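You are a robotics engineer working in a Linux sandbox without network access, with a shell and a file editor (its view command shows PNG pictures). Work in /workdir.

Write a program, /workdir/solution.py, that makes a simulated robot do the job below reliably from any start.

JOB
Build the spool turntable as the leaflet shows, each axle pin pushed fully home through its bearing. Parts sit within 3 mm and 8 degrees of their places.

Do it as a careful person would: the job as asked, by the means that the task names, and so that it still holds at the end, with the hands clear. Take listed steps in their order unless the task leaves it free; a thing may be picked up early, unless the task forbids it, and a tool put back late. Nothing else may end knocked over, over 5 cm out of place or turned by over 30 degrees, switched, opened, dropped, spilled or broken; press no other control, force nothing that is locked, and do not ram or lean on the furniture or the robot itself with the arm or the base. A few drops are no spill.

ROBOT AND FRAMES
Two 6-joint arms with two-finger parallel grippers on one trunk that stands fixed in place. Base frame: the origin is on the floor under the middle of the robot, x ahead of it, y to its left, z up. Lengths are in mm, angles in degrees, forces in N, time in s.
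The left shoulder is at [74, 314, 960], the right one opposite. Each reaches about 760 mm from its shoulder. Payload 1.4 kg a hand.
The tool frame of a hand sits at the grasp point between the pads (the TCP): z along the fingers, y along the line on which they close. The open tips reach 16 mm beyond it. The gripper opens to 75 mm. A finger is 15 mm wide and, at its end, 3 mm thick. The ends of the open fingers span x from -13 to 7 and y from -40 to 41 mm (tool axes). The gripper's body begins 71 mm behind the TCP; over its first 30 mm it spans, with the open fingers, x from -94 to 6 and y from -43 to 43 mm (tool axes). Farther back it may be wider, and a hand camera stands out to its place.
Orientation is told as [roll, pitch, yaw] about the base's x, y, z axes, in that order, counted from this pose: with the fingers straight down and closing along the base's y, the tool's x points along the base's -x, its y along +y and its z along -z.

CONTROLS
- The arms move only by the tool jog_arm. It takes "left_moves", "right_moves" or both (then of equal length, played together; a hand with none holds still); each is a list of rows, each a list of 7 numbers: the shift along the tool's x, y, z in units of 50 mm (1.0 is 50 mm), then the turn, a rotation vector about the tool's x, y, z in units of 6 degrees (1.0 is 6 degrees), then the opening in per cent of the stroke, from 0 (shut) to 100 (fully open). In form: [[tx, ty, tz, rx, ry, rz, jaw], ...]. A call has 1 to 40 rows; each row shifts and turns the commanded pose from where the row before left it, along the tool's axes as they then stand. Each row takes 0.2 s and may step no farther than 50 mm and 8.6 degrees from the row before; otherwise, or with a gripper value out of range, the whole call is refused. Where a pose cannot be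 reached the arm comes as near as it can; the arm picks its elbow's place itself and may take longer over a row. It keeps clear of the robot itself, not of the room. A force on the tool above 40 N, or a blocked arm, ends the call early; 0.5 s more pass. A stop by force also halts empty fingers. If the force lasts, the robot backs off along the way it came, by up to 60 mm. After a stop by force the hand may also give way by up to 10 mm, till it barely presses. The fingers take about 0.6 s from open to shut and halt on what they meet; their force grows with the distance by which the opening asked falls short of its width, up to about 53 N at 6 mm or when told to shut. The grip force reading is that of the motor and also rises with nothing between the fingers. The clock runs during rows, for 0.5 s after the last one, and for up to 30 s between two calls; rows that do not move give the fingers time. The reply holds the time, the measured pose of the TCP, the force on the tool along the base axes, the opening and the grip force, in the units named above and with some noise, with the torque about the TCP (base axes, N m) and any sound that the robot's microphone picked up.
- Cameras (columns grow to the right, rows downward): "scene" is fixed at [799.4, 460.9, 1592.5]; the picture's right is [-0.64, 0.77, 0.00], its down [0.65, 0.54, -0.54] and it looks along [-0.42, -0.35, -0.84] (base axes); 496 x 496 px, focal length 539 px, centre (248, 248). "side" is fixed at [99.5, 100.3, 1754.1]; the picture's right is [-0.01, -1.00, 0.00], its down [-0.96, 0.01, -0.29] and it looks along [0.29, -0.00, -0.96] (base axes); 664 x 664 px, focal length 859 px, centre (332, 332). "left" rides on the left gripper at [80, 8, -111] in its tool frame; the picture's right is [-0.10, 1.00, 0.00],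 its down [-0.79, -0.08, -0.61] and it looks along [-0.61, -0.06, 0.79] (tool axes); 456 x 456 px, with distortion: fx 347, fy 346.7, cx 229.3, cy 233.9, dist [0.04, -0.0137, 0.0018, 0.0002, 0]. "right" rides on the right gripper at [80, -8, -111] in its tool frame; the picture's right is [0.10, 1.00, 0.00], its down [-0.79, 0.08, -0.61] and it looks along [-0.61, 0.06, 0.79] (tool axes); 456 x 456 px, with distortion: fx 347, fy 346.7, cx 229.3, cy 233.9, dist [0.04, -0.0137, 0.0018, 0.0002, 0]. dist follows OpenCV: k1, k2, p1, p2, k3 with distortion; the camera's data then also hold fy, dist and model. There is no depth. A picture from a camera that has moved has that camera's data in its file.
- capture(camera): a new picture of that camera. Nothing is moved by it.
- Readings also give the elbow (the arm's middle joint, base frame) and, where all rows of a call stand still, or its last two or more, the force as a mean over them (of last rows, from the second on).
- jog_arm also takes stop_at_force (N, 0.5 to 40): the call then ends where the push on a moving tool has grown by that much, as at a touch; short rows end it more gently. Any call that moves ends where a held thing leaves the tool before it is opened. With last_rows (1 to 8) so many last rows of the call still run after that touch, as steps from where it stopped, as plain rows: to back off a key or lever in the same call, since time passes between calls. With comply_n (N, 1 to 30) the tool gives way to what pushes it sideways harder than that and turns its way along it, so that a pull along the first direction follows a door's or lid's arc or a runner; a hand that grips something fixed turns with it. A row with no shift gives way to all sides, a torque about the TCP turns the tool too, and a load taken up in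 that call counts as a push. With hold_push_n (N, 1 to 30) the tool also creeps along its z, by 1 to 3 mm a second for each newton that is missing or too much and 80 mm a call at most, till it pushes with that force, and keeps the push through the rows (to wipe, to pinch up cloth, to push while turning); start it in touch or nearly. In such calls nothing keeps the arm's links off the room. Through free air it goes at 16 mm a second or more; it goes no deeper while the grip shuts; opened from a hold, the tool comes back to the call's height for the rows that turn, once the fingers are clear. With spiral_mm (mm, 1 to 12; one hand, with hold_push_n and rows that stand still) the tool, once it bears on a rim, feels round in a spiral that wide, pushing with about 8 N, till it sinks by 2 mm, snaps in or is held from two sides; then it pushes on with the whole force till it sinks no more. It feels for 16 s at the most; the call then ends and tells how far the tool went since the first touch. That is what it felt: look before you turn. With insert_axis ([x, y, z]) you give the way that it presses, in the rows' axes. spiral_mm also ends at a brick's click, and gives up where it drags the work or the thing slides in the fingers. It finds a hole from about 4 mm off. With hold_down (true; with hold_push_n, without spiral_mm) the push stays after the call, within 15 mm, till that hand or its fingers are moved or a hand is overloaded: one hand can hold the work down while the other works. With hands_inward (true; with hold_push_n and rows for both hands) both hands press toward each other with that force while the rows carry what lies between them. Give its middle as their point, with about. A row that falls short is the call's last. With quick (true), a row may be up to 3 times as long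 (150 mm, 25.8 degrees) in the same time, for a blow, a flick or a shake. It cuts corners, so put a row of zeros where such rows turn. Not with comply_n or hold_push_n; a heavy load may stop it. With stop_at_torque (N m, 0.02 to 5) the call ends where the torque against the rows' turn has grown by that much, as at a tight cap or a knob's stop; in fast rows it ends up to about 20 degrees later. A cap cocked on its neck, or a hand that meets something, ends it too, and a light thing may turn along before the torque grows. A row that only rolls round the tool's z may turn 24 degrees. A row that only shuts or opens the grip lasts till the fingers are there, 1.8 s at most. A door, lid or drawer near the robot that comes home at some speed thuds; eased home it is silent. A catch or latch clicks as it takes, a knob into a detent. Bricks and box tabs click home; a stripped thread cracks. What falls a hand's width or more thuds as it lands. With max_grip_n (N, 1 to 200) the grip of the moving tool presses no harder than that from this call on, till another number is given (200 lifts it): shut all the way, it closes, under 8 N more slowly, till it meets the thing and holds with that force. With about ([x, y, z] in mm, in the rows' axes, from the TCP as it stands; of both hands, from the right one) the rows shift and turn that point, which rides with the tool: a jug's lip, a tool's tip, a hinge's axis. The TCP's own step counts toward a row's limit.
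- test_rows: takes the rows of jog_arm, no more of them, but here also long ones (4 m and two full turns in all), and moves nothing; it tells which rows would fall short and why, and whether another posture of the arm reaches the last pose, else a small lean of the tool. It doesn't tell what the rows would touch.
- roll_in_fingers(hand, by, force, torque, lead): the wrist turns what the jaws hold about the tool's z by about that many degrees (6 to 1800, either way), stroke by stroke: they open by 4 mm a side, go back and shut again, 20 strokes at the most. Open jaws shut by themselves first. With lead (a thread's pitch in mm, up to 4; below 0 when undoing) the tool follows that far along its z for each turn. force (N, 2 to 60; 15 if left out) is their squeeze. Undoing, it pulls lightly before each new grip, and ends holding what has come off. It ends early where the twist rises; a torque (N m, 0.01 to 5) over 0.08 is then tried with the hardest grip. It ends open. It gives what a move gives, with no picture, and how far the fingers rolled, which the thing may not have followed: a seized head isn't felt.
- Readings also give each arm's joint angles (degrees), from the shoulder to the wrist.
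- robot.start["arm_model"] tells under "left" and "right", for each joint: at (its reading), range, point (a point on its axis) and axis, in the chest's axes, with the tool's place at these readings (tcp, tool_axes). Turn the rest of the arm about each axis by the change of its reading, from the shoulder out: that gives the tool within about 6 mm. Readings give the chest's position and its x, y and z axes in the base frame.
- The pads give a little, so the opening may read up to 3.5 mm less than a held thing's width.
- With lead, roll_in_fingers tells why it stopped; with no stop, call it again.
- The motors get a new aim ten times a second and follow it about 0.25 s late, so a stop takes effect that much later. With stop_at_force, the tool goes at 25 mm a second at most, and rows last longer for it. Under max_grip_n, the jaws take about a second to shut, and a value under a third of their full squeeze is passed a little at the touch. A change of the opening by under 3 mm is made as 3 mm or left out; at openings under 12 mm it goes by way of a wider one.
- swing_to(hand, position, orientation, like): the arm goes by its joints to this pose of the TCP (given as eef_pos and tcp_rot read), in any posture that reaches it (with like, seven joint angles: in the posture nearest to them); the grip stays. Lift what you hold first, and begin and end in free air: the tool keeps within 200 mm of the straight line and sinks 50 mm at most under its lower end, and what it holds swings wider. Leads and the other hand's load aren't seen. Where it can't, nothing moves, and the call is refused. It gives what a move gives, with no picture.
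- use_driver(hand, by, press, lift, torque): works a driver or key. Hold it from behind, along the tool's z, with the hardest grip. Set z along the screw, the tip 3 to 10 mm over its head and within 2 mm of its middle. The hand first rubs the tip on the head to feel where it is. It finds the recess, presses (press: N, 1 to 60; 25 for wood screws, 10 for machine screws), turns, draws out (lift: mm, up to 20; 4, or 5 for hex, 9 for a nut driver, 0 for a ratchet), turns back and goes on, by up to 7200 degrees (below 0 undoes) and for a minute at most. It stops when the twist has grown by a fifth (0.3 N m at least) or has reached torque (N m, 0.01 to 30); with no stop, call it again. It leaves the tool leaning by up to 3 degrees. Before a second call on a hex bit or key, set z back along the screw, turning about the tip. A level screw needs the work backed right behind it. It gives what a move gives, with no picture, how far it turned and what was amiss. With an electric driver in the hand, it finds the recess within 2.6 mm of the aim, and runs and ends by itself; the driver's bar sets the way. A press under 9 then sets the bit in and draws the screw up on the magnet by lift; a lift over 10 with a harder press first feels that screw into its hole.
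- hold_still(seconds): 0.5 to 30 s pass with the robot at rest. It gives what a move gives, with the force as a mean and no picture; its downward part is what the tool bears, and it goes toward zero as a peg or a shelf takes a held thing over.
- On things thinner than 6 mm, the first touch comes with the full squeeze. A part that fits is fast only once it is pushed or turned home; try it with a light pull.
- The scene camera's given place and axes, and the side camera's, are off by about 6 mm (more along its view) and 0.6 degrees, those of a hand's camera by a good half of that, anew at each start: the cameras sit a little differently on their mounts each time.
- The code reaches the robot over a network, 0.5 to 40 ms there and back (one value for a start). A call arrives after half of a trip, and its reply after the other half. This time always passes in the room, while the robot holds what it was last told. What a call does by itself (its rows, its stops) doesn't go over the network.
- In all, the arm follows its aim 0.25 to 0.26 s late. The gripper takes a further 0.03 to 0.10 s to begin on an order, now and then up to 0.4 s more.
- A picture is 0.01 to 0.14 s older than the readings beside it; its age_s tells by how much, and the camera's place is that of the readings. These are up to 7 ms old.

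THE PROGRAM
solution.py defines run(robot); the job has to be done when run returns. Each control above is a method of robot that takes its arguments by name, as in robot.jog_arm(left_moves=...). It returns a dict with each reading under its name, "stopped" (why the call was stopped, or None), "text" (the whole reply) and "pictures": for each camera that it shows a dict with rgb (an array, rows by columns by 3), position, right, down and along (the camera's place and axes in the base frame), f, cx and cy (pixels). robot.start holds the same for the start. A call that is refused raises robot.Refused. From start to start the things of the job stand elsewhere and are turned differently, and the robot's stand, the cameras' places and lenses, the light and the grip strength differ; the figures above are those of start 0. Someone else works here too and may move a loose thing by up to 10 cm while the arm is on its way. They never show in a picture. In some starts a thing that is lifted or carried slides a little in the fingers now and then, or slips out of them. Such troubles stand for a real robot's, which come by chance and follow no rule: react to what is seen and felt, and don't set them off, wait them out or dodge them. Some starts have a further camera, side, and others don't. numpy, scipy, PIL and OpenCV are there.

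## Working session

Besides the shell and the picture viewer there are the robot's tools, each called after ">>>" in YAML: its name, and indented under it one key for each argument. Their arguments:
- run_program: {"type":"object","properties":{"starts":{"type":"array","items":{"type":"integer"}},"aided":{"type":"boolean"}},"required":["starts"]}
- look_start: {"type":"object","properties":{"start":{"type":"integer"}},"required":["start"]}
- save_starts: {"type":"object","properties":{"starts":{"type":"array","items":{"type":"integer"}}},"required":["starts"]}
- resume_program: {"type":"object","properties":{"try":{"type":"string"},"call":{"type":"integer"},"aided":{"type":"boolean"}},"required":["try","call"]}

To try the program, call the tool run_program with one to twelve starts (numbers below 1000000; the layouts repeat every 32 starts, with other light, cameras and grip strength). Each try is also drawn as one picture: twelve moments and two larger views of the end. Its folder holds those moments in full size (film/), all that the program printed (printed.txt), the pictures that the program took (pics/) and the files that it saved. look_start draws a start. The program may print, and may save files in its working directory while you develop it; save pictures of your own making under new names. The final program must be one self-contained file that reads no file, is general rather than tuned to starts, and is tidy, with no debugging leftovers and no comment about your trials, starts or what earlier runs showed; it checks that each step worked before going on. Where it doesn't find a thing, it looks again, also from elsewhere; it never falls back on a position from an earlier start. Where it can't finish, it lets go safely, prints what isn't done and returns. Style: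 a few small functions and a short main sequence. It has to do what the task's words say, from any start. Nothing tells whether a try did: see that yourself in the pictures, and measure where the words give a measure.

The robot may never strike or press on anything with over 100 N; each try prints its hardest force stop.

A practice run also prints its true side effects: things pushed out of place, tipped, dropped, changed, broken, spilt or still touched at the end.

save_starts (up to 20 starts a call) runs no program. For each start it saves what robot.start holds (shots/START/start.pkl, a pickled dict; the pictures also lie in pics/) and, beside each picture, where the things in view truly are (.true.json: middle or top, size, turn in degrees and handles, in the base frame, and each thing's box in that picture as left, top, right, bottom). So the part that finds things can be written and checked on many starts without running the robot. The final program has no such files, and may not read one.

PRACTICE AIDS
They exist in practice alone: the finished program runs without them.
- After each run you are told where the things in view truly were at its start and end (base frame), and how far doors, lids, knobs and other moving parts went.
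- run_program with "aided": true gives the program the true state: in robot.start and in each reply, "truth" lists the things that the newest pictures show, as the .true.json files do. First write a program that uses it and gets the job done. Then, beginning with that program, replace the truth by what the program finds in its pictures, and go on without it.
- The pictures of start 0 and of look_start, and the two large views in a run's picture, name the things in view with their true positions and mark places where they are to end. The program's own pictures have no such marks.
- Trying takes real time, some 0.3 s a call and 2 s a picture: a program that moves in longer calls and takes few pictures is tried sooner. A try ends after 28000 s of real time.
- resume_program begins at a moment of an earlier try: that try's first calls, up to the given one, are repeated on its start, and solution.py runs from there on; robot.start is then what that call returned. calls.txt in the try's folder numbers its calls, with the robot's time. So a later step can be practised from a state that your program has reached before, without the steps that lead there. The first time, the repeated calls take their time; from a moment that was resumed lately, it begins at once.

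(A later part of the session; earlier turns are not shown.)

```bash
cd /workdir; ls; wc -l src/*.py dev/*.py; cat src/a_geometry.py src/b_shapes.py
```

```text
dev
mk.sh
pics
runs
shots
solution.py
src
start0
stats.py
   67 src/a_geometry.py
  108 src/b_shapes.py
  160 src/c_vision.py
  133 src/d_arm.py
  120 src/e_hands.py
  154 src/f_steps.py
   19 dev/a2.py
   15 dev/a4.py
   13 dev/a4b.py
   17 dev/a5.py
   21 dev/bundle.py
   31 dev/cal_base.py
    8 dev/cal_base2.py
   46 dev/cal_fing.py
   43 dev/cal_rest.py
   23 dev/cal_rest2.py
   29 dev/dv.py
   29 dev/e1.py
   14 dev/e2.py
   59 dev/e3.py
   17 dev/e4.py
   22 dev/e5.py
   14 dev/e6.py
    9 dev/e7.py
   17 dev/hs.py
   35 dev/lib0.py
   71 dev/lib1.py
   21 dev/m1.py
   16 dev/mont.py
   17 dev/plot.py
   22 dev/reach.py
   17 dev/t1.py
   74 dev/trace.py
  114 dev/vis.py
   12 dev/zoom.py
 1587 total
"""Builds the spool turntable: three upright bearings, three axle pins, the centre bearing, the platter.

Every part is found by fitting its edges in the pictures of the hand cameras, and each hand is steered
by what it sees. Lengths are in mm, angles in degrees, poses are 4x4 matrices.
"""
from functools import lru_cache
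from itertools import product

import cv2
import numpy as np
from numpy.linalg import inv, norm
from scipy.spatial import ConvexHull
from scipy.spatial.transform import Rotation

TABLE = 730.0


class Trouble(Exception):
    """A step did not work out."""


# ---------------------------------------------------------------- poses

def frame(rotation, place):
    pose = np.eye(4)
    pose[:3, :3], pose[:3, 3] = rotation, place
    return pose


def twist(six):
    """The pose of a shift and a rotation vector."""
    return frame(cv2.Rodrigues(np.radians(np.array(six[3:], float)))[0], six[:3])


def untwist(pose):
    return np.r_[pose[:3, 3], Rotation.from_matrix(pose[:3, :3]).as_rotvec(degrees=True)]


def at(x=0, y=0, z=0, yaw=0):
    return twist([x, y, z, 0, 0, yaw])


def pitched(angle):
    return twist([0, 0, 0, 0, angle, 0])


def apply(pose, points):
    return np.asarray(points, float) @ pose[:3, :3].T + pose[:3, 3]


def direction(vector):
    return np.degrees(np.arctan2(vector[1], vector[0]))


def wrap(angle, period=360):
    return (angle + period / 2) % period - period / 2


def hand(place, heading, lean):
    """The tool pose whose fingers point down, tilted by `lean` toward `heading`."""
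    return at(*place, heading) @ pitched(180 - lean)


def raised(pose, height):
    return at(z=height) @ pose


# ---------------------------------------------------------------- shapes of the parts

def box(xs, ys, zs):
    return np.array(list(product(xs, ys, zs)), float)


def lathe(profile, corners=32):
    """Points of a body of revolution about z, from (radius, height) pairs."""
    turn = np.arange(corners) * 2 * np.pi / corners
    return np.vstack([np.c_[r * np.cos(turn), r * np.sin(turn), np.full(corners, z)] for r, z in profile])


def ring(pose, radius):
    """A circle that shows on a face looking along the pose's z."""
    return apply(pose, lathe([(radius, 0.01)], 24)), pose[:3, 2]


class Shape:
    """The edges of a union of convex bodies, sampled about every `gap` mm."""

    def __init__(self, name, colour, hulls, rings=(), gap=1.0, symmetry=360):
        self.name, self.colour, self.hulls, self.symmetry = name, colour, hulls, symmetry
        self.radius = max(norm(hull[:, :2], axis=1).max() for hull in hulls)
        self.faces, edges = [], []
        for corners in hulls:
            hull = ConvexHull(corners)
            normals = hull.equations[:, :3]
            self.faces.append(np.unique(hull.equations.round(5), axis=0))
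            edges += [(*corners[np.delete(hull.simplices[f], k)], normals[f], normals[g])
                      for (f, k), g in np.ndenumerate(hull.neighbors) if g > f and normals[f] @ normals[g] < 0.99995]
        for points, normal in rings:
            edges += [(a, b, normal, normal / 2) for a, b in zip(points, np.roll(points, 1, axis=0))]
        samples = []
        for a, b, one, other in edges:
            count = max(1, round(norm(b - a) / gap))
            samples += [(a + (b - a) * (i + 0.5) / count, (b - a) / norm(b - a), one, other) for i in range(count)]
        self.points, self.tangents, self.one, self.other = np.array(samples).transpose(1, 0, 2)

    def visible(self, eye, outline=False):
        """Indices of the edge points seen from `eye`, or of those on the outline alone."""
        rays = self.points - eye
        one, other = (self.one * rays).sum(1) < 0, (self.other * rays).sum(1) < 0
        sharp = (self.one * self.other).sum(1) < 0.9
        index = np.flatnonzero((one != other) | (one & sharp & (not outline)))
        for faces in self.faces:
            slope = rays[index] @ faces[:, :3].T + 1e-9
            hit = -(faces[:, :3] @ eye + faces[:, 3] + 0.05) / slope
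            enter, leave = np.where(slope < 0, hit, 0).max(1), np.where(slope > 0, hit, np.inf).min(1)
            index = index[(enter >= leave) | ((enter > 1) & (not outline))]
        return index


def base_shape():
    hulls = [lathe([(60, 0), (60, 4), (59, 5)], 96), lathe([(12, 5), (6, 23)]), lathe([(6, 23), (6, 28)]),
             lathe([(3.9, 28), (3.9, 36), (2.9, 37)], 24)]
    rings = []
    for fork in FORKS:
        for side in (-1, 1):
            wall = [(10 + (side < 0), -12), (10 + (side < 0), 7), (5, 7), (4, 6), (4, -12)]
            hulls += [apply(fork, [(side * x, y, z) for x, z in wall for y in (-8, 8)]),
                      apply(fork, box((-4, 4), (side * 10.5, side * 13), (-12, -5.35)))]
        rings += [ring(fork @ at(x) @ pitched(90 * side), radius)
                  for x, side, radius in ((10, 1, 5.2), (4, -1, 4.2), (-4, 1, 5.2), (-11, -1, 4.2))]
    return Shape("base", "teal", hulls, rings, symmetry=120)


def stand_shape():
    rails = [apply(slot, box((-13, 13), (side * 4.3, side * 8.2), (-12, -5))) for slot in SLOTS for side in (-1, 1)]
    pedestal = apply(PEDESTAL, lathe([(6, -13.5), (6, -3.5)]))
    return Shape("bearing stand", "wood", [box((-90, 90), (-25, 25), (0, 8)), *rails, pedestal], gap=1.5)


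def pin_shape():
    """A pin lies along x, with the middle of its head at the origin."""
    shank = apply(pitched(90), lathe([(3.8, 7), (3.8, 27), (2.6, 28.1)], 24))
    return Shape("pin", "yellow", [box(*[(-6.9, 6.9)] * 3), shank], gap=0.7)


def bearing_shape(name, pose):
    rings = [ring(pose @ pitched(turn) @ at(z=3.5), radius) for turn in (0, 180) for radius in (9.3, 6.1, 4)]
    return Shape(name, "red", [apply(pose, lathe([(10.9, -3.4), (10.9, 3.4)], 48))], rings, symmetry=1)


@lru_cache
def finger_shape(width):
    tip = [(6.25, 0.1, 14.3), (6.25, 2.8, 14.3), (-5.8, -0.2, 13), (-5.8, 2.8, 13), (6.6, 7.5, -13),
           (6.6, 1.5, -13), (-40, 1.2, -26), (-40, 4, -26)]
    root = [(6.6, 7.5, -13), (6.6, 2, -13), (6.9, 22.6, -50), (6.9, 3, -50), (-30, 3, -45), (-20, 3, -20)]
    return Shape("fingers", "dark", [np.add(part, (0, width / 2, 0)) * (1, side, 1)
                                     for part in (tip, root) for side in (-1, 1)])


# Where the small parts sit in the frames of the large ones, whose origins lie on the table.
FORKS = [at(yaw=turn) @ at(46, 0, 17) for turn in (0, 120, 240)]
POST = at(z=31.5)
SLOTS = [at(x, 0, 20, 90) for x in (24, -22, -68)]
PEDESTAL = at(68, 0, 21.5)
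PIN_RESTS = [at(x, -10, 15, 90) for x in (46, 0, -46)]

BASE, STAND, PIN = base_shape(), stand_shape(), pin_shape()
WHEEL = bearing_shape("upright bearing", twist([0, 0, 0, 90, 0, 0]))
BEARING = bearing_shape("flat bearing", at())
BOARD = Shape("pin board", "wood", [box((-70, 70), (-28, 28), (0, 8)), box((-70, 70), (8.3, 16.2), (8, 11))], gap=1.5)
PLATTER = Shape("platter", "orange", [lathe([(70, 0), (70, 4)], 96), lathe([(25, 4), (25, 27), (21, 33)], 48)],
                [ring(at(z=33), 11.2)], symmetry=1)
LOADS = {STAND: [(WHEEL, slot) for slot in SLOTS] + [(BEARING, PEDESTAL)], BOARD: [(PIN, rest) for rest in PIN_RESTS]}
```

```bash
cd /workdir; cat src/c_vision.py
```

```text
# ---------------------------------------------------------------- pictures

COLOURS = {"teal": (160, 200, 0.17), "orange": (10, 32, 0.3), "wood": (30, 75, 0.11),
           "yellow": (42, 65, 0.38), "red": (-25, 12, 0.2)}    # hue from, hue to, least saturation


def sample(image, pixels):
    pixels = pixels.astype(np.float32)
    return cv2.remap(image, pixels[..., 0], pixels[..., 1], cv2.INTER_LINEAR)


class View:
    """A hand camera's picture, with the camera's pose in the frame in which poses are wanted."""

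    def __init__(self, picture, pose):
        self.pose = pose
        self.lens = np.array([[picture["f"], 0, picture["cx"]], [0, picture["fy"], picture["cy"]], [0, 0, 1]])
        self.distortion = np.array(picture["dist"], float)
        self.image = cv2.GaussianBlur(picture["rgb"].astype(np.float32), (0, 0), 0.6)
        self.free = np.ones(self.image.shape[:2], np.float32)
        smooth = cv2.GaussianBlur(self.image, (0, 0), 0.8)
        value = smooth.max(2)
        greys = smooth[(value > 50) & (value < 240) & (smooth.min(2) > 0.75 * value)]
        white = np.median(greys / greys.mean(1, keepdims=True), axis=0) if len(greys) > 500 else 1
        self.hue, self.saturation, value = cv2.split(cv2.cvtColor(smooth / white, cv2.COLOR_RGB2HSV))
        self.dark = value < 0.2 * np.percentile(value, 95)

    def mask(self, colour):
        if colour == "dark":
            return self.dark.astype(np.float32)
        low, high, least = COLOURS[colour]
        return (((self.hue - low) % 360 < high - low) & (self.saturation > least) & ~self.dark).astype(np.float32)

    def share(self, colour, pose, points):
        """The share of these points that show the colour."""
        return float(sample(self.mask(colour), self.project(pose, points)[None]).mean())

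    def project(self, pose, points):
        x, y, z = apply(inv(self.pose) @ pose, points).T
        x, y = x / np.maximum(z, 1), y / np.maximum(z, 1)
        k1, k2, p1, p2, k3 = self.distortion
        r2 = np.minimum(x * x + y * y, 1.5)
        gain = 1 + r2 * (k1 + r2 * (k2 + r2 * k3)) + 2 * (p1 * y + p2 * x)
        return np.c_[x * gain + p2 * r2, y * gain + p1 * r2] * self.lens.diagonal()[:2] + self.lens[:2, 2]

    def hide(self, shape, pose):
        """Leaves out of all fits what this shape covers."""
        for hull in shape.hulls:
            outline = cv2.convexHull(self.project(pose, hull).clip(-2000, 2000).round().astype(np.int32))
            cv2.fillConvexPoly(self.free, outline, 0)
            cv2.polylines(self.free, [outline], True, 0, 3)

    def edges(self, shape, pose, reach, image, outline):
        """Model points, the picture edges nearest to them, the edges' normals and their weights."""
        index = shape.visible(apply(inv(pose), self.pose[:3, 3]), outline)
        index = index[sample(self.free, self.project(pose, shape.points)[None])[0, index] > 0.99]
        if len(index) < 12:
            return None
        points, pixels = shape.points[index], self.project(pose, shape.points[index])
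        along = self.project(pose, points + 0.1 * shape.tangents[index]) - pixels
        normals = along[:, ::-1] * (1, -1) / (norm(along, axis=1, keepdims=True) + 1e-9)
        offsets = np.arange(-reach - 1.5, reach + 1.6, 0.5)
        lines = pixels[:, None] + normals[:, None] * offsets[:, None]
        profiles, free = sample(image, lines).reshape(*lines.shape[:2], -1), sample(self.free, lines) > 0.99
        slope = norm(profiles[:, 2:] - profiles[:, :-2], axis=2) * (free[:, 2:] & free[:, :-2])
        a, b, c, offsets = slope[:, :-2], slope[:, 1:-1], slope[:, 2:], offsets[2:-2]
        peaks = b * ((b >= a) & (b > c) & (a > 0) & (c > 0)) * np.exp(-1.5 * (offsets / reach) ** 2)
        best = np.arange(len(index)), peaks.argmax(1)
        a, b, c = a[best], b[best], c[best]
        weights = np.clip((b - 3) / 12, 0, 1) * (peaks[best] > 0)
        offset = (offsets[best[1]] + 0.25 * (a - c) / np.minimum(a - 2 * b + c, -1e-6)) * (weights > 0)
        return points, pixels + normals * offset[:, None], normals, weights

    def fit(self, shape, guess, spread, reaches=(5, 4, 3, 2, 1.5), outline=False):
        """Draws the shape onto the picture's edges; gives its pose and the share of its edges that match."""
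        image = 100 * cv2.GaussianBlur(self.mask(shape.colour), (0, 0), 1) if outline else self.image
        pose, prior = guess, np.diag(1 / np.square(spread))
        for reach in reaches:
            found = self.edges(shape, pose, reach, image, outline)
            if found is None:
                return pose, 0.0
            points, targets, normals, weights = found
            for _ in range(4):
                misses = ((targets - self.project(pose, points)) * normals).sum(1)
                trust = 0.3 * weights / (1 + (misses / (0.3 * reach)) ** 2) / max(1, reach / 2) ** 2
                seen = inv(self.pose) @ pose
                spots = apply(seen, points)
                shifts = np.c_[normals, -(normals * spots[:, :2]).sum(1) / spots[:, 2]] @ seen[:3, :3]
                shifts *= self.lens[0, 0] / spots[:, 2:]
                slopes = np.c_[shifts, np.radians(np.cross(points, shifts))]
                pull = slopes.T @ (trust * misses) - prior @ untwist(inv(guess) @ pose)
                pose = pose @ twist(np.linalg.solve(slopes.T @ (slopes * trust[:, None]) + prior, pull))
        return pose, float(np.mean(weights * (abs(misses) < 0.8)) * min(1, len(points) / (3 * shape.radius)))

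    def search(self, shape, guess, reach, turns=(0,)):
        """Slides the shape's silhouette over the plane of the guess to where it covers its colour best."""
        cell, eye = shape.radius / 45, apply(inv(guess), self.pose[:3, 3])
        half, size = 75, 75 + int(reach / cell)
        grid = (np.indices((2 * size + 1,) * 2).T - size) * cell
        pixels = self.project(guess, np.c_[grid.reshape(-1, 2), np.zeros(grid.size // 2)]).reshape(grid.shape)
        colour, free = sample(self.mask(shape.colour) * self.free, pixels), sample(self.free * ~self.dark, pixels)
        best = -np.inf, guess
        for turn in turns:
            inside = np.zeros((2 * half + 1,) * 2, np.float32)
            for hull in shape.hulls:
                rays = apply(at(yaw=turn), hull) - eye
                shadow = (eye[:2] - rays[:, :2] * eye[2] / rays[:, 2:]) / cell + half
                cv2.fillConvexPoly(inside, cv2.convexHull(shadow.clip(-999, 999).round().astype(np.int32)), 1)
            around = cv2.dilate(inside, np.ones((13, 13))) - inside
            score = (cv2.matchTemplate(colour, 2 * inside - around, cv2.TM_CCORR)
                     - cv2.matchTemplate(free, inside, cv2.TM_CCORR)) / inside.sum()
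            _, top, _, place = cv2.minMaxLoc(score)
            if top > best[0]:
                best = top, guess @ at(*(np.array(place) - size + half) * cell, 0, turn)
        return best


def track(view, shape, guess, reach=40):
    """The pose of a large part that lies within `reach` mm of the guess, and how well it fits."""
    spread = (10, 10, 10, 3, 3, 5 if shape.symmetry > 1 else 0.01)
    coarse = view.fit(shape, view.search(shape, guess, reach)[1], spread, (14, 10, 7, 5, 3), outline=True)[0]
    starts = [guess, coarse] + ([coarse @ at(yaw=-6), coarse @ at(yaw=6)] if shape is BASE else [])
    return max((view.fit(shape, pose, spread) for pose in starts), key=lambda fit: fit[1])


def load_seen(view, shape, pose):
    """How well each small part fits the picture at its place on this holder."""
    return [view.fit(part, pose @ site, (1, 1, 1, 1, 1, 1), (2, 1.5))[1] for part, site in LOADS.get(shape, ())]


def discover(view, shape, table):
    """The pose of a large part that stands anywhere in plain view, however turned, or None."""
    holder = shape in LOADS
    score, pose = view.search(shape, table, 400, range(0, 180, 6) if holder else (0,))
    if score < 0.55:
        return None
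    pose = view.fit(shape, view.search(shape, pose, 20)[1], (8, 8, 10, 2, 2, 5), (8, 6, 4, 3), outline=True)[0]
    fits = [view.fit(shape, pose @ at(yaw=turn), (4, 4, 6, 2, 2, 2), (3, 2, 1.5))
            for turn in range(0, shape.symmetry, 180 if holder else 5)]
    merits = [quality + sum(load_seen(view, shape, turned)) / 3 for turned, quality in fits]
    pose, quality = view.fit(shape, fits[np.argmax(merits)][0], (10, 10, 10, 3, 3, 5))
    if quality < 0.52 or view.search(shape, pose, 3)[0] < (0.7 if holder else 0.85):
        return None
    if holder:
        return pose if np.ptp(merits) > 0.1 and max(load_seen(view, shape, pose)) > 0.6 else None
    return pose if pose[0, 3] < 690 else None    # farther off stands the leaflet with its drawings


def camera_mount(picture, tool, width):
    """The camera's pose in the tool, from where its own fingers stand in the picture."""
    axes = Rotation.from_matrix(np.c_[picture["right"], picture["down"], picture["along"]]).as_matrix()
    view = View(picture, inv(tool) @ frame(axes, picture["position"]))
    view.free[300:] = 0
    fingers, spread = finger_shape(round(width)), (4, 4, 4, 0.15, 0.15, 0.15)
    view.mask = lambda colour: np.log(view.image.max(2) + 10)
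    fits = [view.fit(fingers, at(*start), spread, (9, 7, 5, 3, 2, 1.5), outline=True)
            for start in product((-5, 0, 5), (-4, 0, 4), (0,))]
    return inv(max(fits, key=lambda fit: fit[1])[0]) @ view.pose
```

```bash
cd /workdir; cat src/d_arm.py src/e_hands.py
```

```text
# ---------------------------------------------------------------- arms

JOINTS = [0, 1, 3, 4, 5, 6]
FRICTION = np.array([0.4, 1.4, 0.85, 0.7, 0.55, 0.5])    # how far each joint trails its command
SCATTER = np.array([0.25, 0.14, 0.16, 0.16, 0.11, 0.11])  # how exactly each joint can be set


class Arm:
    """One arm: its kinematics, and moves that make up for the friction in its joints."""

    def __init__(self, robot, side):
        model, chest = robot.start["arm_model"][side], robot.start["chest position"]
        self.robot, self.side, self.reply = robot, side, robot.start
        self.zero, self.limits = np.array(model["at"])[JOINTS], np.array(model["range"])[JOINTS]
        self.pivots, self.axes = np.array(model["point"])[JOINTS] + chest, np.array(model["axis"])[JOINTS]
        self.axes /= norm(self.axes, axis=1, keepdims=True)
        axes = Rotation.from_matrix(np.transpose(model["tool_axes"])).as_matrix()
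        self.tool = frame(axes, np.add(model["tcp"], chest))
        self.command, self.jaw = self.pose, 100.0
        self.bias, self.band = np.zeros(6), FRICTION.copy()

    @property
    def pose(self):
        turn = Rotation.from_euler("xyz", self.reply[self.side + "_tcp_rot"], degrees=True).as_matrix()
        return frame(turn, self.reply[self.side + "_eef_pos"]) @ pitched(180)

    @property
    def joints(self):
        return self.solve(self.pose, np.array(self.reply[self.side + "_joint angles"])[JOINTS])[0]

    @property
    def width(self):
        return self.reply[self.side + "_gripper_width"]

    def facing(self, place):
        """The heading from the shoulder to a place."""
        return direction(np.subtract(place[:2], self.pivots[0, :2]))

    def forward(self, joints):
        """The tool pose at these joint angles, and its Jacobian in the tool's axes."""
        pose, axes, pivots = np.eye(4), [], []
        for axis, pivot, angle in zip(self.axes, self.pivots, np.radians(joints - self.zero)):
            axes.append(pose[:3, :3] @ axis)
            pivots.append(apply(pose, pivot))
            turn = cv2.Rodrigues(axis * angle)[0]
            pose = pose @ frame(turn, pivot - turn @ pivot)
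        pose = pose @ self.tool
        shifts = np.radians(np.cross(axes, pose[:3, 3] - pivots))
        return pose, np.c_[shifts @ pose[:3, :3], axes @ pose[:3, :3]].T

    def solve(self, goal, joints, margin=0.0):
        """The joint angles that come nearest to the goal, and whether they reach it."""
        low, high = self.limits[:, 0] + margin, self.limits[:, 1] - margin
        high[2] -= 2 * margin
        for _ in range(40):
            pose, jacobian = self.forward(joints)
            error = untwist(inv(pose) @ goal)
            if norm(error) < 0.005:
                return joints, True
            step = np.linalg.solve(jacobian.T @ jacobian + 0.01 * np.eye(6), jacobian.T @ error)
            joints = np.clip(joints + step / max(1, abs(step).max() / 20), low, high)
        return joints, False

    def reaches(self, *goals):
        return all(self.solve(goal, np.array([-self.facing(goal[:3, 3]), 30, 100, 30, 90, 0]), 5)[1] for goal in goals)

    def send(self, poses, **options):
        """Commands the poses in turn, a row each where the step allows it."""
        rows = []
        for pose in poses:
            step = untwist(inv(self.command) @ pose)
            count = int(max(norm(step[:3]) / 48, norm(step[3:]) / 8.4)) + 1
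            turn = twist(step / count)[:3, :3]
            for i in range(count):
                shift = step[:3] / count @ np.linalg.matrix_power(turn, i)
                rows.append([float(v) for v in (*shift / 50, *step[3:] / count / 6, self.jaw)])
            self.command = pose
        for i in range(0, len(rows), 40):
            self.reply = self.robot.jog_arm(**{self.side + "_moves": rows[i:i + 40]}, **options)
            if self.reply["stopped"]:
                self.command = self.pose
                return False
        return True

    def drive(self, path, learn=(0, 0), relax=True):
        """Follows a path of joint angles, leading each moving joint by its friction."""
        steps = np.diff(path, axis=0)
        leads = np.sign(steps) * (np.ptp(path, axis=0) > 0.05) * self.band
        aims = [path[0] + 0.8 * leads[0], *(path[1:] + leads), *[path[-1] + leads[-1]] * 3] + [path[-1]] * relax
        done = self.send([self.forward(aim + self.bias)[0] for aim in aims])
        short = np.clip(path[-1] - self.joints, -1.5, 1.5) * (leads[-1] != 0) * done
        self.bias += learn[0] * short
        self.band = np.clip(self.band + learn[1] * short * np.sign(leads[-1]), 0.5 * FRICTION, 1.6 * FRICTION)
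        return done

    def move(self, *goals, pace=30.0, touching=False, relax=True):
        """Goes through the goals in straight lines, about `pace` mm a row, and eases into each."""
        path, start = [self.joints], self.pose
        for goal in goals:
            step = untwist(inv(start) @ goal)
            count = int(max(norm(step[:3]), 5 * norm(step[3:])) / pace) + 3
            for share in np.sin(np.linspace(-0.3, 0.5, count + 1)[1:] * np.pi):
                joints, reached = self.solve(start @ twist(step * (share + 0.809) / 1.809), path[-1], 2.5)
                path.append(joints)
            if not reached:
                raise Trouble(f"the {self.side} hand cannot reach {goal[:3, 3].round()}")
            start = goal
        return self.drive(np.array(path), (0, 0) if touching else (0.7, 0.05), relax)

    def nudge(self, goal, point, tolerance):
        """Brings `point` (a pose in the tool) to where `goal` puts it, with as few joints as will do."""
        for _ in range(6):
            joints = self.joints
            there = self.forward(joints)[0] @ point
            error = untwist(inv(there) @ goal @ point) / tolerance
            if abs(error).max() < 1:
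                return
            effect = np.transpose([untwist(inv(there) @ self.forward(joints + unit)[0] @ point) / tolerance
                                   for unit in np.eye(6)])
            plans = []
            for used in np.array(list(product((0, 1), repeat=6))[1:]):
                step = np.linalg.lstsq(effect * used, error, rcond=None)[0] * used
                plans.append((norm(effect @ step - error) ** 2 + norm(effect * used * SCATTER) ** 2, step))
            step = min(plans, key=lambda plan: plan[0])[1]
            self.drive(joints + np.outer([0, 0.5, 0.85, 1], step), (0.35, 0.25))

    def grip(self, width, force=200):
        """Sets the opening (mm) and returns the width at which the fingers halt."""
        self.jaw = min(100.0, width / 0.75)
        self.send([self.command] * (7 if width == 0 else 3), max_grip_n=force)
        return self.width


# ---------------------------------------------------------------- seeing hands

TIP = np.array([4, 0, 14.5])    # the end of the fingers, in the tool's axes
LIFT = 60                       # how far over its work a hand travels
LEANS = (15, 20, 25, 30, 35, 40, 44)
PARKS = {"left": ((270, 380, 960), 0, 5), "right": ((270, -380, 960), 0, 5)}
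VANTAGES = {"left": [((320, 220, 1000), 0, 10), ((350, 40, 1000), -20, 12), ((440, 180, 980), 0, 15),
                     ((250, 200, 1000), -10, 0), ((400, 330, 990), 0, 10), ((430, -40, 990), -20, 25)],
            "right": [((340, -220, 1000), 0, 10), ((390, -60, 990), 15, 15), ((270, -150, 1000), 10, 0),
                      ((420, -300, 990), 0, 12), ((300, -40, 1000), 25, 5)]}


def pinch(ahead, up, lean, heading=0):
    """The tool pose that has the ends of the fingers so far ahead of the origin and above it."""
    return at(yaw=heading) @ hand((ahead, 0, up), 0, lean) @ at(*-TIP)


class Hand(Arm):
    """An arm with its camera. Its readings are off by some degrees, so it keeps its own map of the parts."""

    def __init__(self, robot, side):
        super().__init__(robot, side)
        self.mount, self.known, self.held, self.in_hand = None, {}, None, None

    def look(self):
        picture = self.robot.capture(camera=self.side)["pictures"][self.side]
        if self.mount is None:
            self.mount = camera_mount(picture, self.pose, self.width)
        view = View(picture, self.pose @ self.mount)
        view.free[365:] = 0
        view.hide(finger_shape(round(self.width)), self.pose)
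        if self.held:
            self.check_held(view)
        return view

    def check_held(self, view):
        """Follows the held part as it sits, or slides, between the fingers."""
        pose, quality = view.fit(self.held, self.pose @ self.in_hand, (3, 0.5, 3, 1, 5, 1))
        self.in_hand = inv(self.pose) @ pose
        view.hide(self.held, pose)

    def locate(self, shape):
        """Takes a picture and finds in it a large part that is about where it was last seen."""
        view = self.look()
        pose, quality = track(view, shape, self.known[shape])
        if quality < 0.35:
            del self.known[shape]
            raise Trouble(f"the {shape.name} is not where it was")
        self.known[shape] = pose
        return view

    def survey(self, *shapes):
        """Looks over the table, from one place after another, till these large parts are known."""
        for vantage in VANTAGES[self.side] * 2:
            missing = [shape for shape in shapes if shape not in self.known]
            if not missing:
                return
            self.travel(hand(*vantage))
            view = self.look()
            middle = view.pose[:3, :3] @ (0, -0.3, 1)
            table = at(*view.pose[:3, 3] + middle * (TABLE - view.pose[2, 3]) / middle[2])
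            found = {shape: discover(view, shape, table) for shape in missing}
            self.known.update({shape: pose for shape, pose in found.items() if pose is not None})
        raise Trouble(f"the {missing[0].name} is not to be seen")

    def rise(self):
        if self.pose[2, 3] < TABLE + 75:
            self.move(raised(self.pose, LIFT), pace=15)

    def travel(self, goal):
        self.rise()
        self.move(goal, pace=25 if self.held else 40)

    def park(self):
        self.travel(hand(*PARKS[self.side]))

    def choose(self, site, options):
        """The first of these tool poses (in the site's frame) that the arm reaches, also from above."""
        for option in options:
            if self.reaches(site @ option, raised(site @ option, LIFT)):
                return option
        raise Trouble(f"the {self.side} hand cannot reach {site[:3, 3].round()}")

    def come_over(self, shape, site, offset):
        """Travels to above a tool pose at a site of a large part, and looks at the part from there."""
        for _ in range(3):
            goal = self.known[shape] @ site @ offset
            self.travel(raised(goal, LIFT))
            view = self.locate(shape)
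            if norm((self.known[shape] @ site @ offset - goal)[:3, 3]) < 30:
                return view
        raise Trouble(f"the {shape.name} does not stay in its place")

    def steer(self, shape, site, offset, tolerance, above=5):
        """Moves till the picture shows the tool at `offset()` from the site; the tolerance is in the site's axes."""
        self.move(raised(self.known[shape] @ site @ offset(), above), pace=12)
        for _ in range(10):
            self.locate(shape)
            goal, point = self.known[shape] @ site @ offset(), inv(offset())
            error = untwist(inv(self.pose @ point) @ goal @ point)
            if (abs(error) < tolerance).all():
                return goal
            if norm(error[:3]) > 25:
                break
            if norm(error[:3]) > 4:
                self.move(goal, pace=4)
            self.nudge(goal, point, 0.75 * np.array(tolerance))
        raise Trouble(f"the {self.side} hand did not get into line with the {shape.name}")

    def clamp(self, size, force=200):
        """Shuts the fingers on something of this size."""
        if not size[0] < self.grip(0, force) < size[1]:
            self.grip(min(75, size[1] + 15))
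            raise Trouble(f"the {self.side} hand missed its grip")

    def let_go(self, opening):
        self.grip(opening)
        self.held = None
```

```bash
cd /workdir; cat src/f_steps.py dev/trace.py dev/m1.py mk.sh
```

```text
# ---------------------------------------------------------------- steps

def work_spot(left, right):
    """A place for the base, near its own, that is free of the other parts and suits both arms."""
    base = left.known[BASE][:3, 3]
    others = np.vstack([apply(arm.known[shape], shape.points)
                        for arm, shape in ((left, STAND), (left, BOARD), (right, PLATTER))])
    front = min(others[:, 0].min(), base[0] - BASE.radius) + BASE.radius

    def cost(spot):
        room = norm(others[:, :2] - spot[:2], axis=1).min()
        far_left, far_right = (norm(spot[:2] - arm.pivots[0, :2]) for arm in (left, right))
        return (0.2 * norm(spot - base) + 10 * max(0, 105 - room) + 5 * max(0, front - spot[0])
                + max(0, far_left - 470) + max(0, far_right - 520) + max(0, 400 - far_left))

    return min((base + (x, y, 0) for x, y in product(range(-160, 161, 10), repeat=2)), key=cost)


def shift_plans(arm, shift, turn):
    """Grips on the base's cone with which this arm can shift and turn it."""
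    base = arm.known[BASE]
    goal = at(*shift) @ base @ at(yaw=turn)
    middle = arm.facing(base[:3, 3]) - direction(base[:3, 0]) - turn / 2
    grips = (pinch(-4, 23, lean, middle + aside) for lean in LEANS[:5] for aside in (0, -15, 15))
    return (grip for grip in grips if arm.reaches(goal @ grip, raised(goal @ grip, LIFT), base @ grip))


def shift_base(arm, shift, turn):
    """Lifts the base a little by its cone, and sets it down shifted and turned."""
    grip = arm.choose(arm.known[BASE], shift_plans(arm, shift, turn))
    arm.grip(34)
    arm.come_over(BASE, at(), grip)
    arm.steer(BASE, at(), lambda: grip, (2, 2, 1.5, 2, 2, 5))
    arm.clamp((4, 20), 25)
    start, in_hand = arm.known[BASE], inv(arm.pose) @ arm.known[BASE]
    way = [at(*np.multiply(shift, share)) @ start @ at(0, 0, height, turn * share) @ inv(in_hand)
           for share, height in ((0, 14), (0.33, 14), (0.67, 14), (1, 14), (1, 1))]
    arm.move(*way, pace=14)
    arm.grip(34)
    arm.known[BASE] = arm.pose @ in_hand
    arm.rise()
    arm.locate(BASE)


def fork_turn(left, fork, spot):
    """The turn of the base that makes this fork face the left shoulder."""
    return wrap(left.facing(spot) + 180 - direction((left.known[BASE] @ fork)[:3, 0]))


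def set_base(left, right):
    spot = work_spot(left, right)
    shift, turn = spot - left.known[BASE][:3, 3], wrap(fork_turn(left, FORKS[0], spot), 120)
    if norm(shift) < 15 and abs(turn) < 12:
        return
    if next(shift_plans(left, shift, turn), None) is not None:
        shift_base(left, shift, turn)
    else:
        left.park()
        right.survey(BASE)
        shift_base(right, shift, turn)
        right.park()
        left.known[BASE] = at(*shift) @ left.known[BASE] @ at(yaw=turn)


def pick(arm, part, holder, site, grips, size):
    """Takes a small part from its site on a holder."""
    grip = arm.choose(arm.known[holder] @ site, grips)
    arm.grip(size + 18)
    arm.come_over(holder, site, grip)
    arm.steer(holder, site, lambda: grip, (1.2, 1.2, 1.2, 1.5, 2.5, 2))
    in_hand = inv(arm.pose) @ arm.known[holder] @ site
    arm.clamp((size - 4, size + 1.5))
    in_hand[1, 3] = 0
    arm.held, arm.in_hand = part, in_hand
    arm.rise()


def place_wheel(left, fork):
    """Lowers the held bearing into the fork till the fingers are just over its walls, and lets it go."""
    centred = lambda: at(*-left.in_hand[:3, 3])
    poses = [hand((0, 0, 0), heading, lean) @ centred() for lean in LEANS for heading in (90, -90)]
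    axes = frame(left.choose(left.known[BASE] @ fork, poses)[:3, :3], 0)
    offset = lambda: axes @ centred()
    left.come_over(BASE, fork @ at(z=21), offset())
    goal = left.steer(BASE, fork @ at(z=21), offset, (0.5, 1.2, 1.5, 2, 1.5, 1.5))
    depth = 21 - 9 + apply(offset(), TIP)[2]
    down = left.known[BASE][:3, 2] * -depth
    left.move(at(*down) @ goal, pace=2.5, touching=True)
    left.let_go(22)
    left.rise()
    left.locate(BASE)


def hold_base(right, left, fork, mode=0):
    """Presses the base onto the table with shut fingers, across from this fork."""
    right.known[BASE] = left.known[BASE]
    site = fork @ at(-46 - 42, 0, 0)
    grips = [twist([0, 0, 0, 0, -20, 0]) @ pinch(0, 0, lean, heading) for lean in LEANS for heading in (-90, -105, -75)]
    grip = right.choose(right.known[BASE] @ site, grips)
    right.grip(0, 10)
    right.come_over(BASE, site @ at(z=10), grip)
    goal = right.steer(BASE, site @ at(z=-4), lambda: grip, (3, 3, 2, 5, 5, 8))
    if mode:
        right.move(raised(goal, -8 - mode), pace=3, touching=True, relax=False)
    else:
        right.move(raised(goal, -8), pace=3, touching=True)
        down = -right.known[BASE][:3, 2] @ right.pose[:3, :3]
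        right.send([right.command] * 12, hold_push_n=12, hold_down=True, insert_axis=[float(v) for v in down])
    say('pressed', (right.pose - goal)[:3, 3], right.reply['right_wrist_force'], right.reply['text'][:300])


def insert_pin(left, fork, depth):
    home = fork @ at(17, 0, 0, 180)
    offset = lambda: inv(left.in_hand)
    left.come_over(BASE, home @ at(-28), offset())
    left.move(left.known[BASE] @ home @ at(-30, 0, 6) @ offset(), pace=12)
    left.locate(BASE)
    goal = left.steer(BASE, home @ at(-24), offset, (1.5, 0.6, 0.6, 3, 1.2, 1.2), above=0)
    for d in depth:
        target = goal @ left.in_hand @ at(3 + d) @ offset()
        left.move(target, pace=2.5, touching=True)
        say('push', d, 'short', untwist(inv(left.pose @ left.in_hand) @ target @ left.in_hand), left.reply['left_wrist_force'])
        left.locate(BASE)
        say('  pin from home', untwist(inv(left.known[BASE] @ home) @ left.pose @ left.in_hand))
    left.let_go(26)
    left.rise()


def pin_gap(left, fork, guess):
    view = left.locate(BASE)
    home = left.known[BASE] @ fork @ at(17, 0, 0, 180)
    fits = [view.fit(PIN, home @ at(-gap), (2, 0.5, 0.5, 10, 1, 1), (3, 2, 1.5)) for gap in range(0, 20, 2)]
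    pose, quality = max(fits, key=lambda fit: fit[1])
    view.items.append((PIN, pose, quality))
    say('pin', quality, untwist(inv(home) @ pose))
    return -(inv(home) @ pose)[0, 3]


def squeeze_pin(left, fork):
    gap = pin_gap(left, fork, 0)
    site = fork @ at(6.5 + gap / 2)
    grip = left.choose(left.known[BASE] @ site, [pinch(-4, -3, lean, heading) for lean in LEANS for heading in (90, -90)])
    left.grip(min(75, 35 + gap + 14))
    left.come_over(BASE, site, grip)
    left.steer(BASE, site, lambda: grip, (2, 1, 1, 2, 2, 2))
    left.grip(0)
    left.grip(0)
    pin_gap(left, fork, 0)
    left.grip(50)
    pin_gap(left, fork, 0)
    left.rise()
    pin_gap(left, fork, 0)


import pickle, time, os
np.set_printoptions(suppress=True,linewidth=200,precision=2)
LOG=[]; VIEWS=[]; SPY=[]
class Spy:
    def __init__(s,r): s._r=r; s.start=r.start; s.Refused=r.Refused; s.n=0; s.truth=r.start.get('truth'); LOG.append(('start',dict(r.start),None)); SPY.append(s)
    def __getattr__(s,name):
        f=getattr(s._r,name)
        def g(**k):
            rep=f(**k); s.n+=1; LOG.append(('cap' if name=='capture' else name,dict(rep),k))
            if rep.get('truth'): s.truth=rep['truth']
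            if rep.get('stopped'): say('   STOPPED',name,rep['stopped'])
            return rep
        return g
_log=open('trace.txt','w')
def say(*a): print(f'[{SPY[0].n}]',*a,file=_log,flush=True)
def thing(tr,n): return [t for t in tr if t['name']==n]
def overlay(view,items,scale=2):
    m=cv2.resize((255*(view.image[:380,:,::-1].clip(0,255)/255.)**.75).astype(np.uint8),None,fx=scale,fy=scale,interpolation=cv2.INTER_CUBIC)
    for k,(shape,T,q) in enumerate(items):
        i=shape.visible(apply(inv(T),view.pose[:3,3]))
        if not len(i): continue
        px=view.project(T,shape.points[i]); fr=sample(view.free,px[None])[0]
        for u,f in zip((px+.5)*scale-.5,fr):
            if abs(u).max()<5000 and (f>.99 or shape.radius<40): cv2.circle(m,(int(u[0]*16),int(u[1]*16)),7,(255,0,255) if shape.radius>40 else (255,0,0),-1,cv2.LINE_AA,4)
        cv2.putText(m,f'{shape.name} {q:.2f}',(3,m.shape[0]-30-22*k),0,.7,(0,255,0),2)
    cv2.putText(m,f'call {view.n}',(3,m.shape[0]-6),0,.7,(0,255,0),2)
    return m
def save():
    os.makedirs('ov',exist_ok=True)
    for v in VIEWS: cv2.imwrite(f'ov/{v.n:04d}.jpg',overlay(v,v.items))
    pickle.dump(LOG,open('log.pkl','wb')); pickle.dump([(v.n,v.pose,v.tool,v.width,[(s.name,T,q) for s,T,q in v.items]) for v in VIEWS],open('fits.pkl','wb'))
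def hook(owner,name,after=None,before=None):
    f=owner[name] if isinstance(owner,dict) else getattr(owner,name)
    def g(*a,**k):
        if before: before(*a,**k)
        try: r=f(*a,**k)
        except Trouble as e:
            if not hasattr(e,'said'): e.said=1; say('TROUBLE in',name,':',e)
            raise
        if after: after(r,*a,**k)
        return r
    if isinstance(owner,dict): owner[name]=g
    else: setattr(owner,name,g)
def pose6(T): return np.r_[T[:3,3],Rotation.from_matrix(T[:3,:3]).as_euler('xyz',degrees=True)].round(1)
if 'Hand' in globals():
    def _v(r,v,*a): v.items=[]; v.n=SPY[0].n; v.last=None
    hook(View,'__init__',_v)
    def _f(r,v,shape,*a,**k): v.last=(shape,*r)
    hook(View,'fit',_f)
    def _l(r,h): r.tool=h.pose; r.width=h.width; VIEWS.append(r)
    hook(Hand,'look',_l)
    def _t(r,v,shape,guess,*a,**k): v.items.append((shape,*r)); say(f'  track {shape.name} q{r[1]:.2f}',pose6(r[0]),'moved',untwist(inv(guess)@r[0]).round(1))
    hook(globals(),'track',_t)
    def _d(r,v,shape,*a):
        say('  discover',shape.name,None if r is None else pose6(r))
        if r is not None: v.items.append((shape,r,v.last[2]))
    hook(globals(),'discover',_d)
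    def _h(r,h,v): v.items.append((h.held,h.pose@h.in_hand,v.last[2])); say(f'  held {h.held.name} q{v.last[2]:.2f}',pose6(pitched(180)@h.in_hand),'w',h.width)
    hook(Hand,'check_held',_h)
    hook(Arm,'grip',lambda r,h,w,*a: say(f'  grip {h.side} {w} -> {r}',h.reply[h.side+'_gripper_force']))
    hook(Arm,'nudge',lambda r,h,g,p,t: say('  nudged to',untwist(inv(h.pose@p)@g@p).round(1)),lambda h,g,p,t: say('  nudge from',untwist(inv(h.pose@p)@g@p).round(1)))
    hook(Hand,'steer',lambda r,h,s,site,off,*a,**k: say('  steered',untwist(inv(h.pose@inv(off()))@r@inv(off())).round(1),'lean',round(np.degrees(np.arccos(-h.pose[2,2])))))
    for _n in ('shift_base','pick','place_wheel','set_base','insert_pin','squeeze_pin','place_bearing','place_platter','hold_base'):
        if _n in globals(): hook(globals(),_n,None,lambda *a,_n=_n,**k: say('==',_n,[getattr(x,'name',getattr(x,'side',np.round(x,0) if isinstance(x,(float,np.ndarray)) and np.size(x)<4 else '')) for x in a]))
def checkpoint(*hands):
    sh={S.name:S for S in (BASE,STAND,BOARD,PLATTER,PIN,WHEEL,BEARING)}
    st=[{k:(({s.name:T for s,T in v.items()} if k=='known' else getattr(v,'name',v))) for k,v in h.__dict__.items() if k not in('robot','reply')} for h in hands]
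    pickle.dump(st,open(f'state_{SPY[0].n}.pkl','wb')); say('CHECKPOINT')
def restore(robot,blob):
    sh={S.name:S for S in (BASE,STAND,BOARD,PLATTER,PIN,WHEEL,BEARING)}; out=[]
    for st in pickle.loads(blob):
        h=Hand.__new__(Hand); h.__dict__.update(st); h.known={sh[k]:T for k,T in st['known'].items()}; h.held=sh.get(h.held); h.robot=robot; h.reply=robot.start; out.append(h)
    return out
def tr(*names): say('truth',[(t['name'][:6],t['centre'],t['yaw'],t['tilt']) for t in SPY[0].truth or [] if any(n in t['name'] for n in names)])
def run(robot):
    robot=Spy(robot)
    try:
        left,right=Hand(robot,'left'),Hand(robot,'right')
        left.park(); right.survey(PLATTER); right.park(); left.survey(BASE,STAND,BOARD)
        set_base(left,right)
        forks=sorted(FORKS,key=lambda f:abs(fork_turn(left,f,left.known[BASE][:3,3])))
        for slot,fork in zip(SLOTS,forks):
            pick(left,WHEEL,STAND,slot,[pinch(-4,2,lean,heading) for lean in LEANS for heading in (0,180)],7)
            place_wheel(left,fork)
        for k,(rest,fork) in enumerate(zip(PIN_RESTS,forks)):
            left.grip(30); checkpoint(left,right)
            if k: shift_base(left,(0,0,0),fork_turn(left,fork,left.known[BASE][:3,3]))
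            pick(left,PIN,BOARD,rest,[pinch(-3,-3,30)],14)
            hold_base(right,left,fork,[0,8,14][k])
            insert_pin(left,fork,[(8,15),(15,),(15,21,28)][k])
            p=right.pose; right.rise(); say('right rose',(right.pose-p)[:3,3],right.bias); right.grip(75); right.park()
            squeeze_pin(left,fork)
            tr('pin','teal')
        left.grip(30); checkpoint(left,right)
    finally: save()
#!/bin/bash
cat src/[a-f]_*.py dev/trace.py dev/$1.py > solution.py && python3 -c "import ast;ast.parse(open('solution.py').read())"
```

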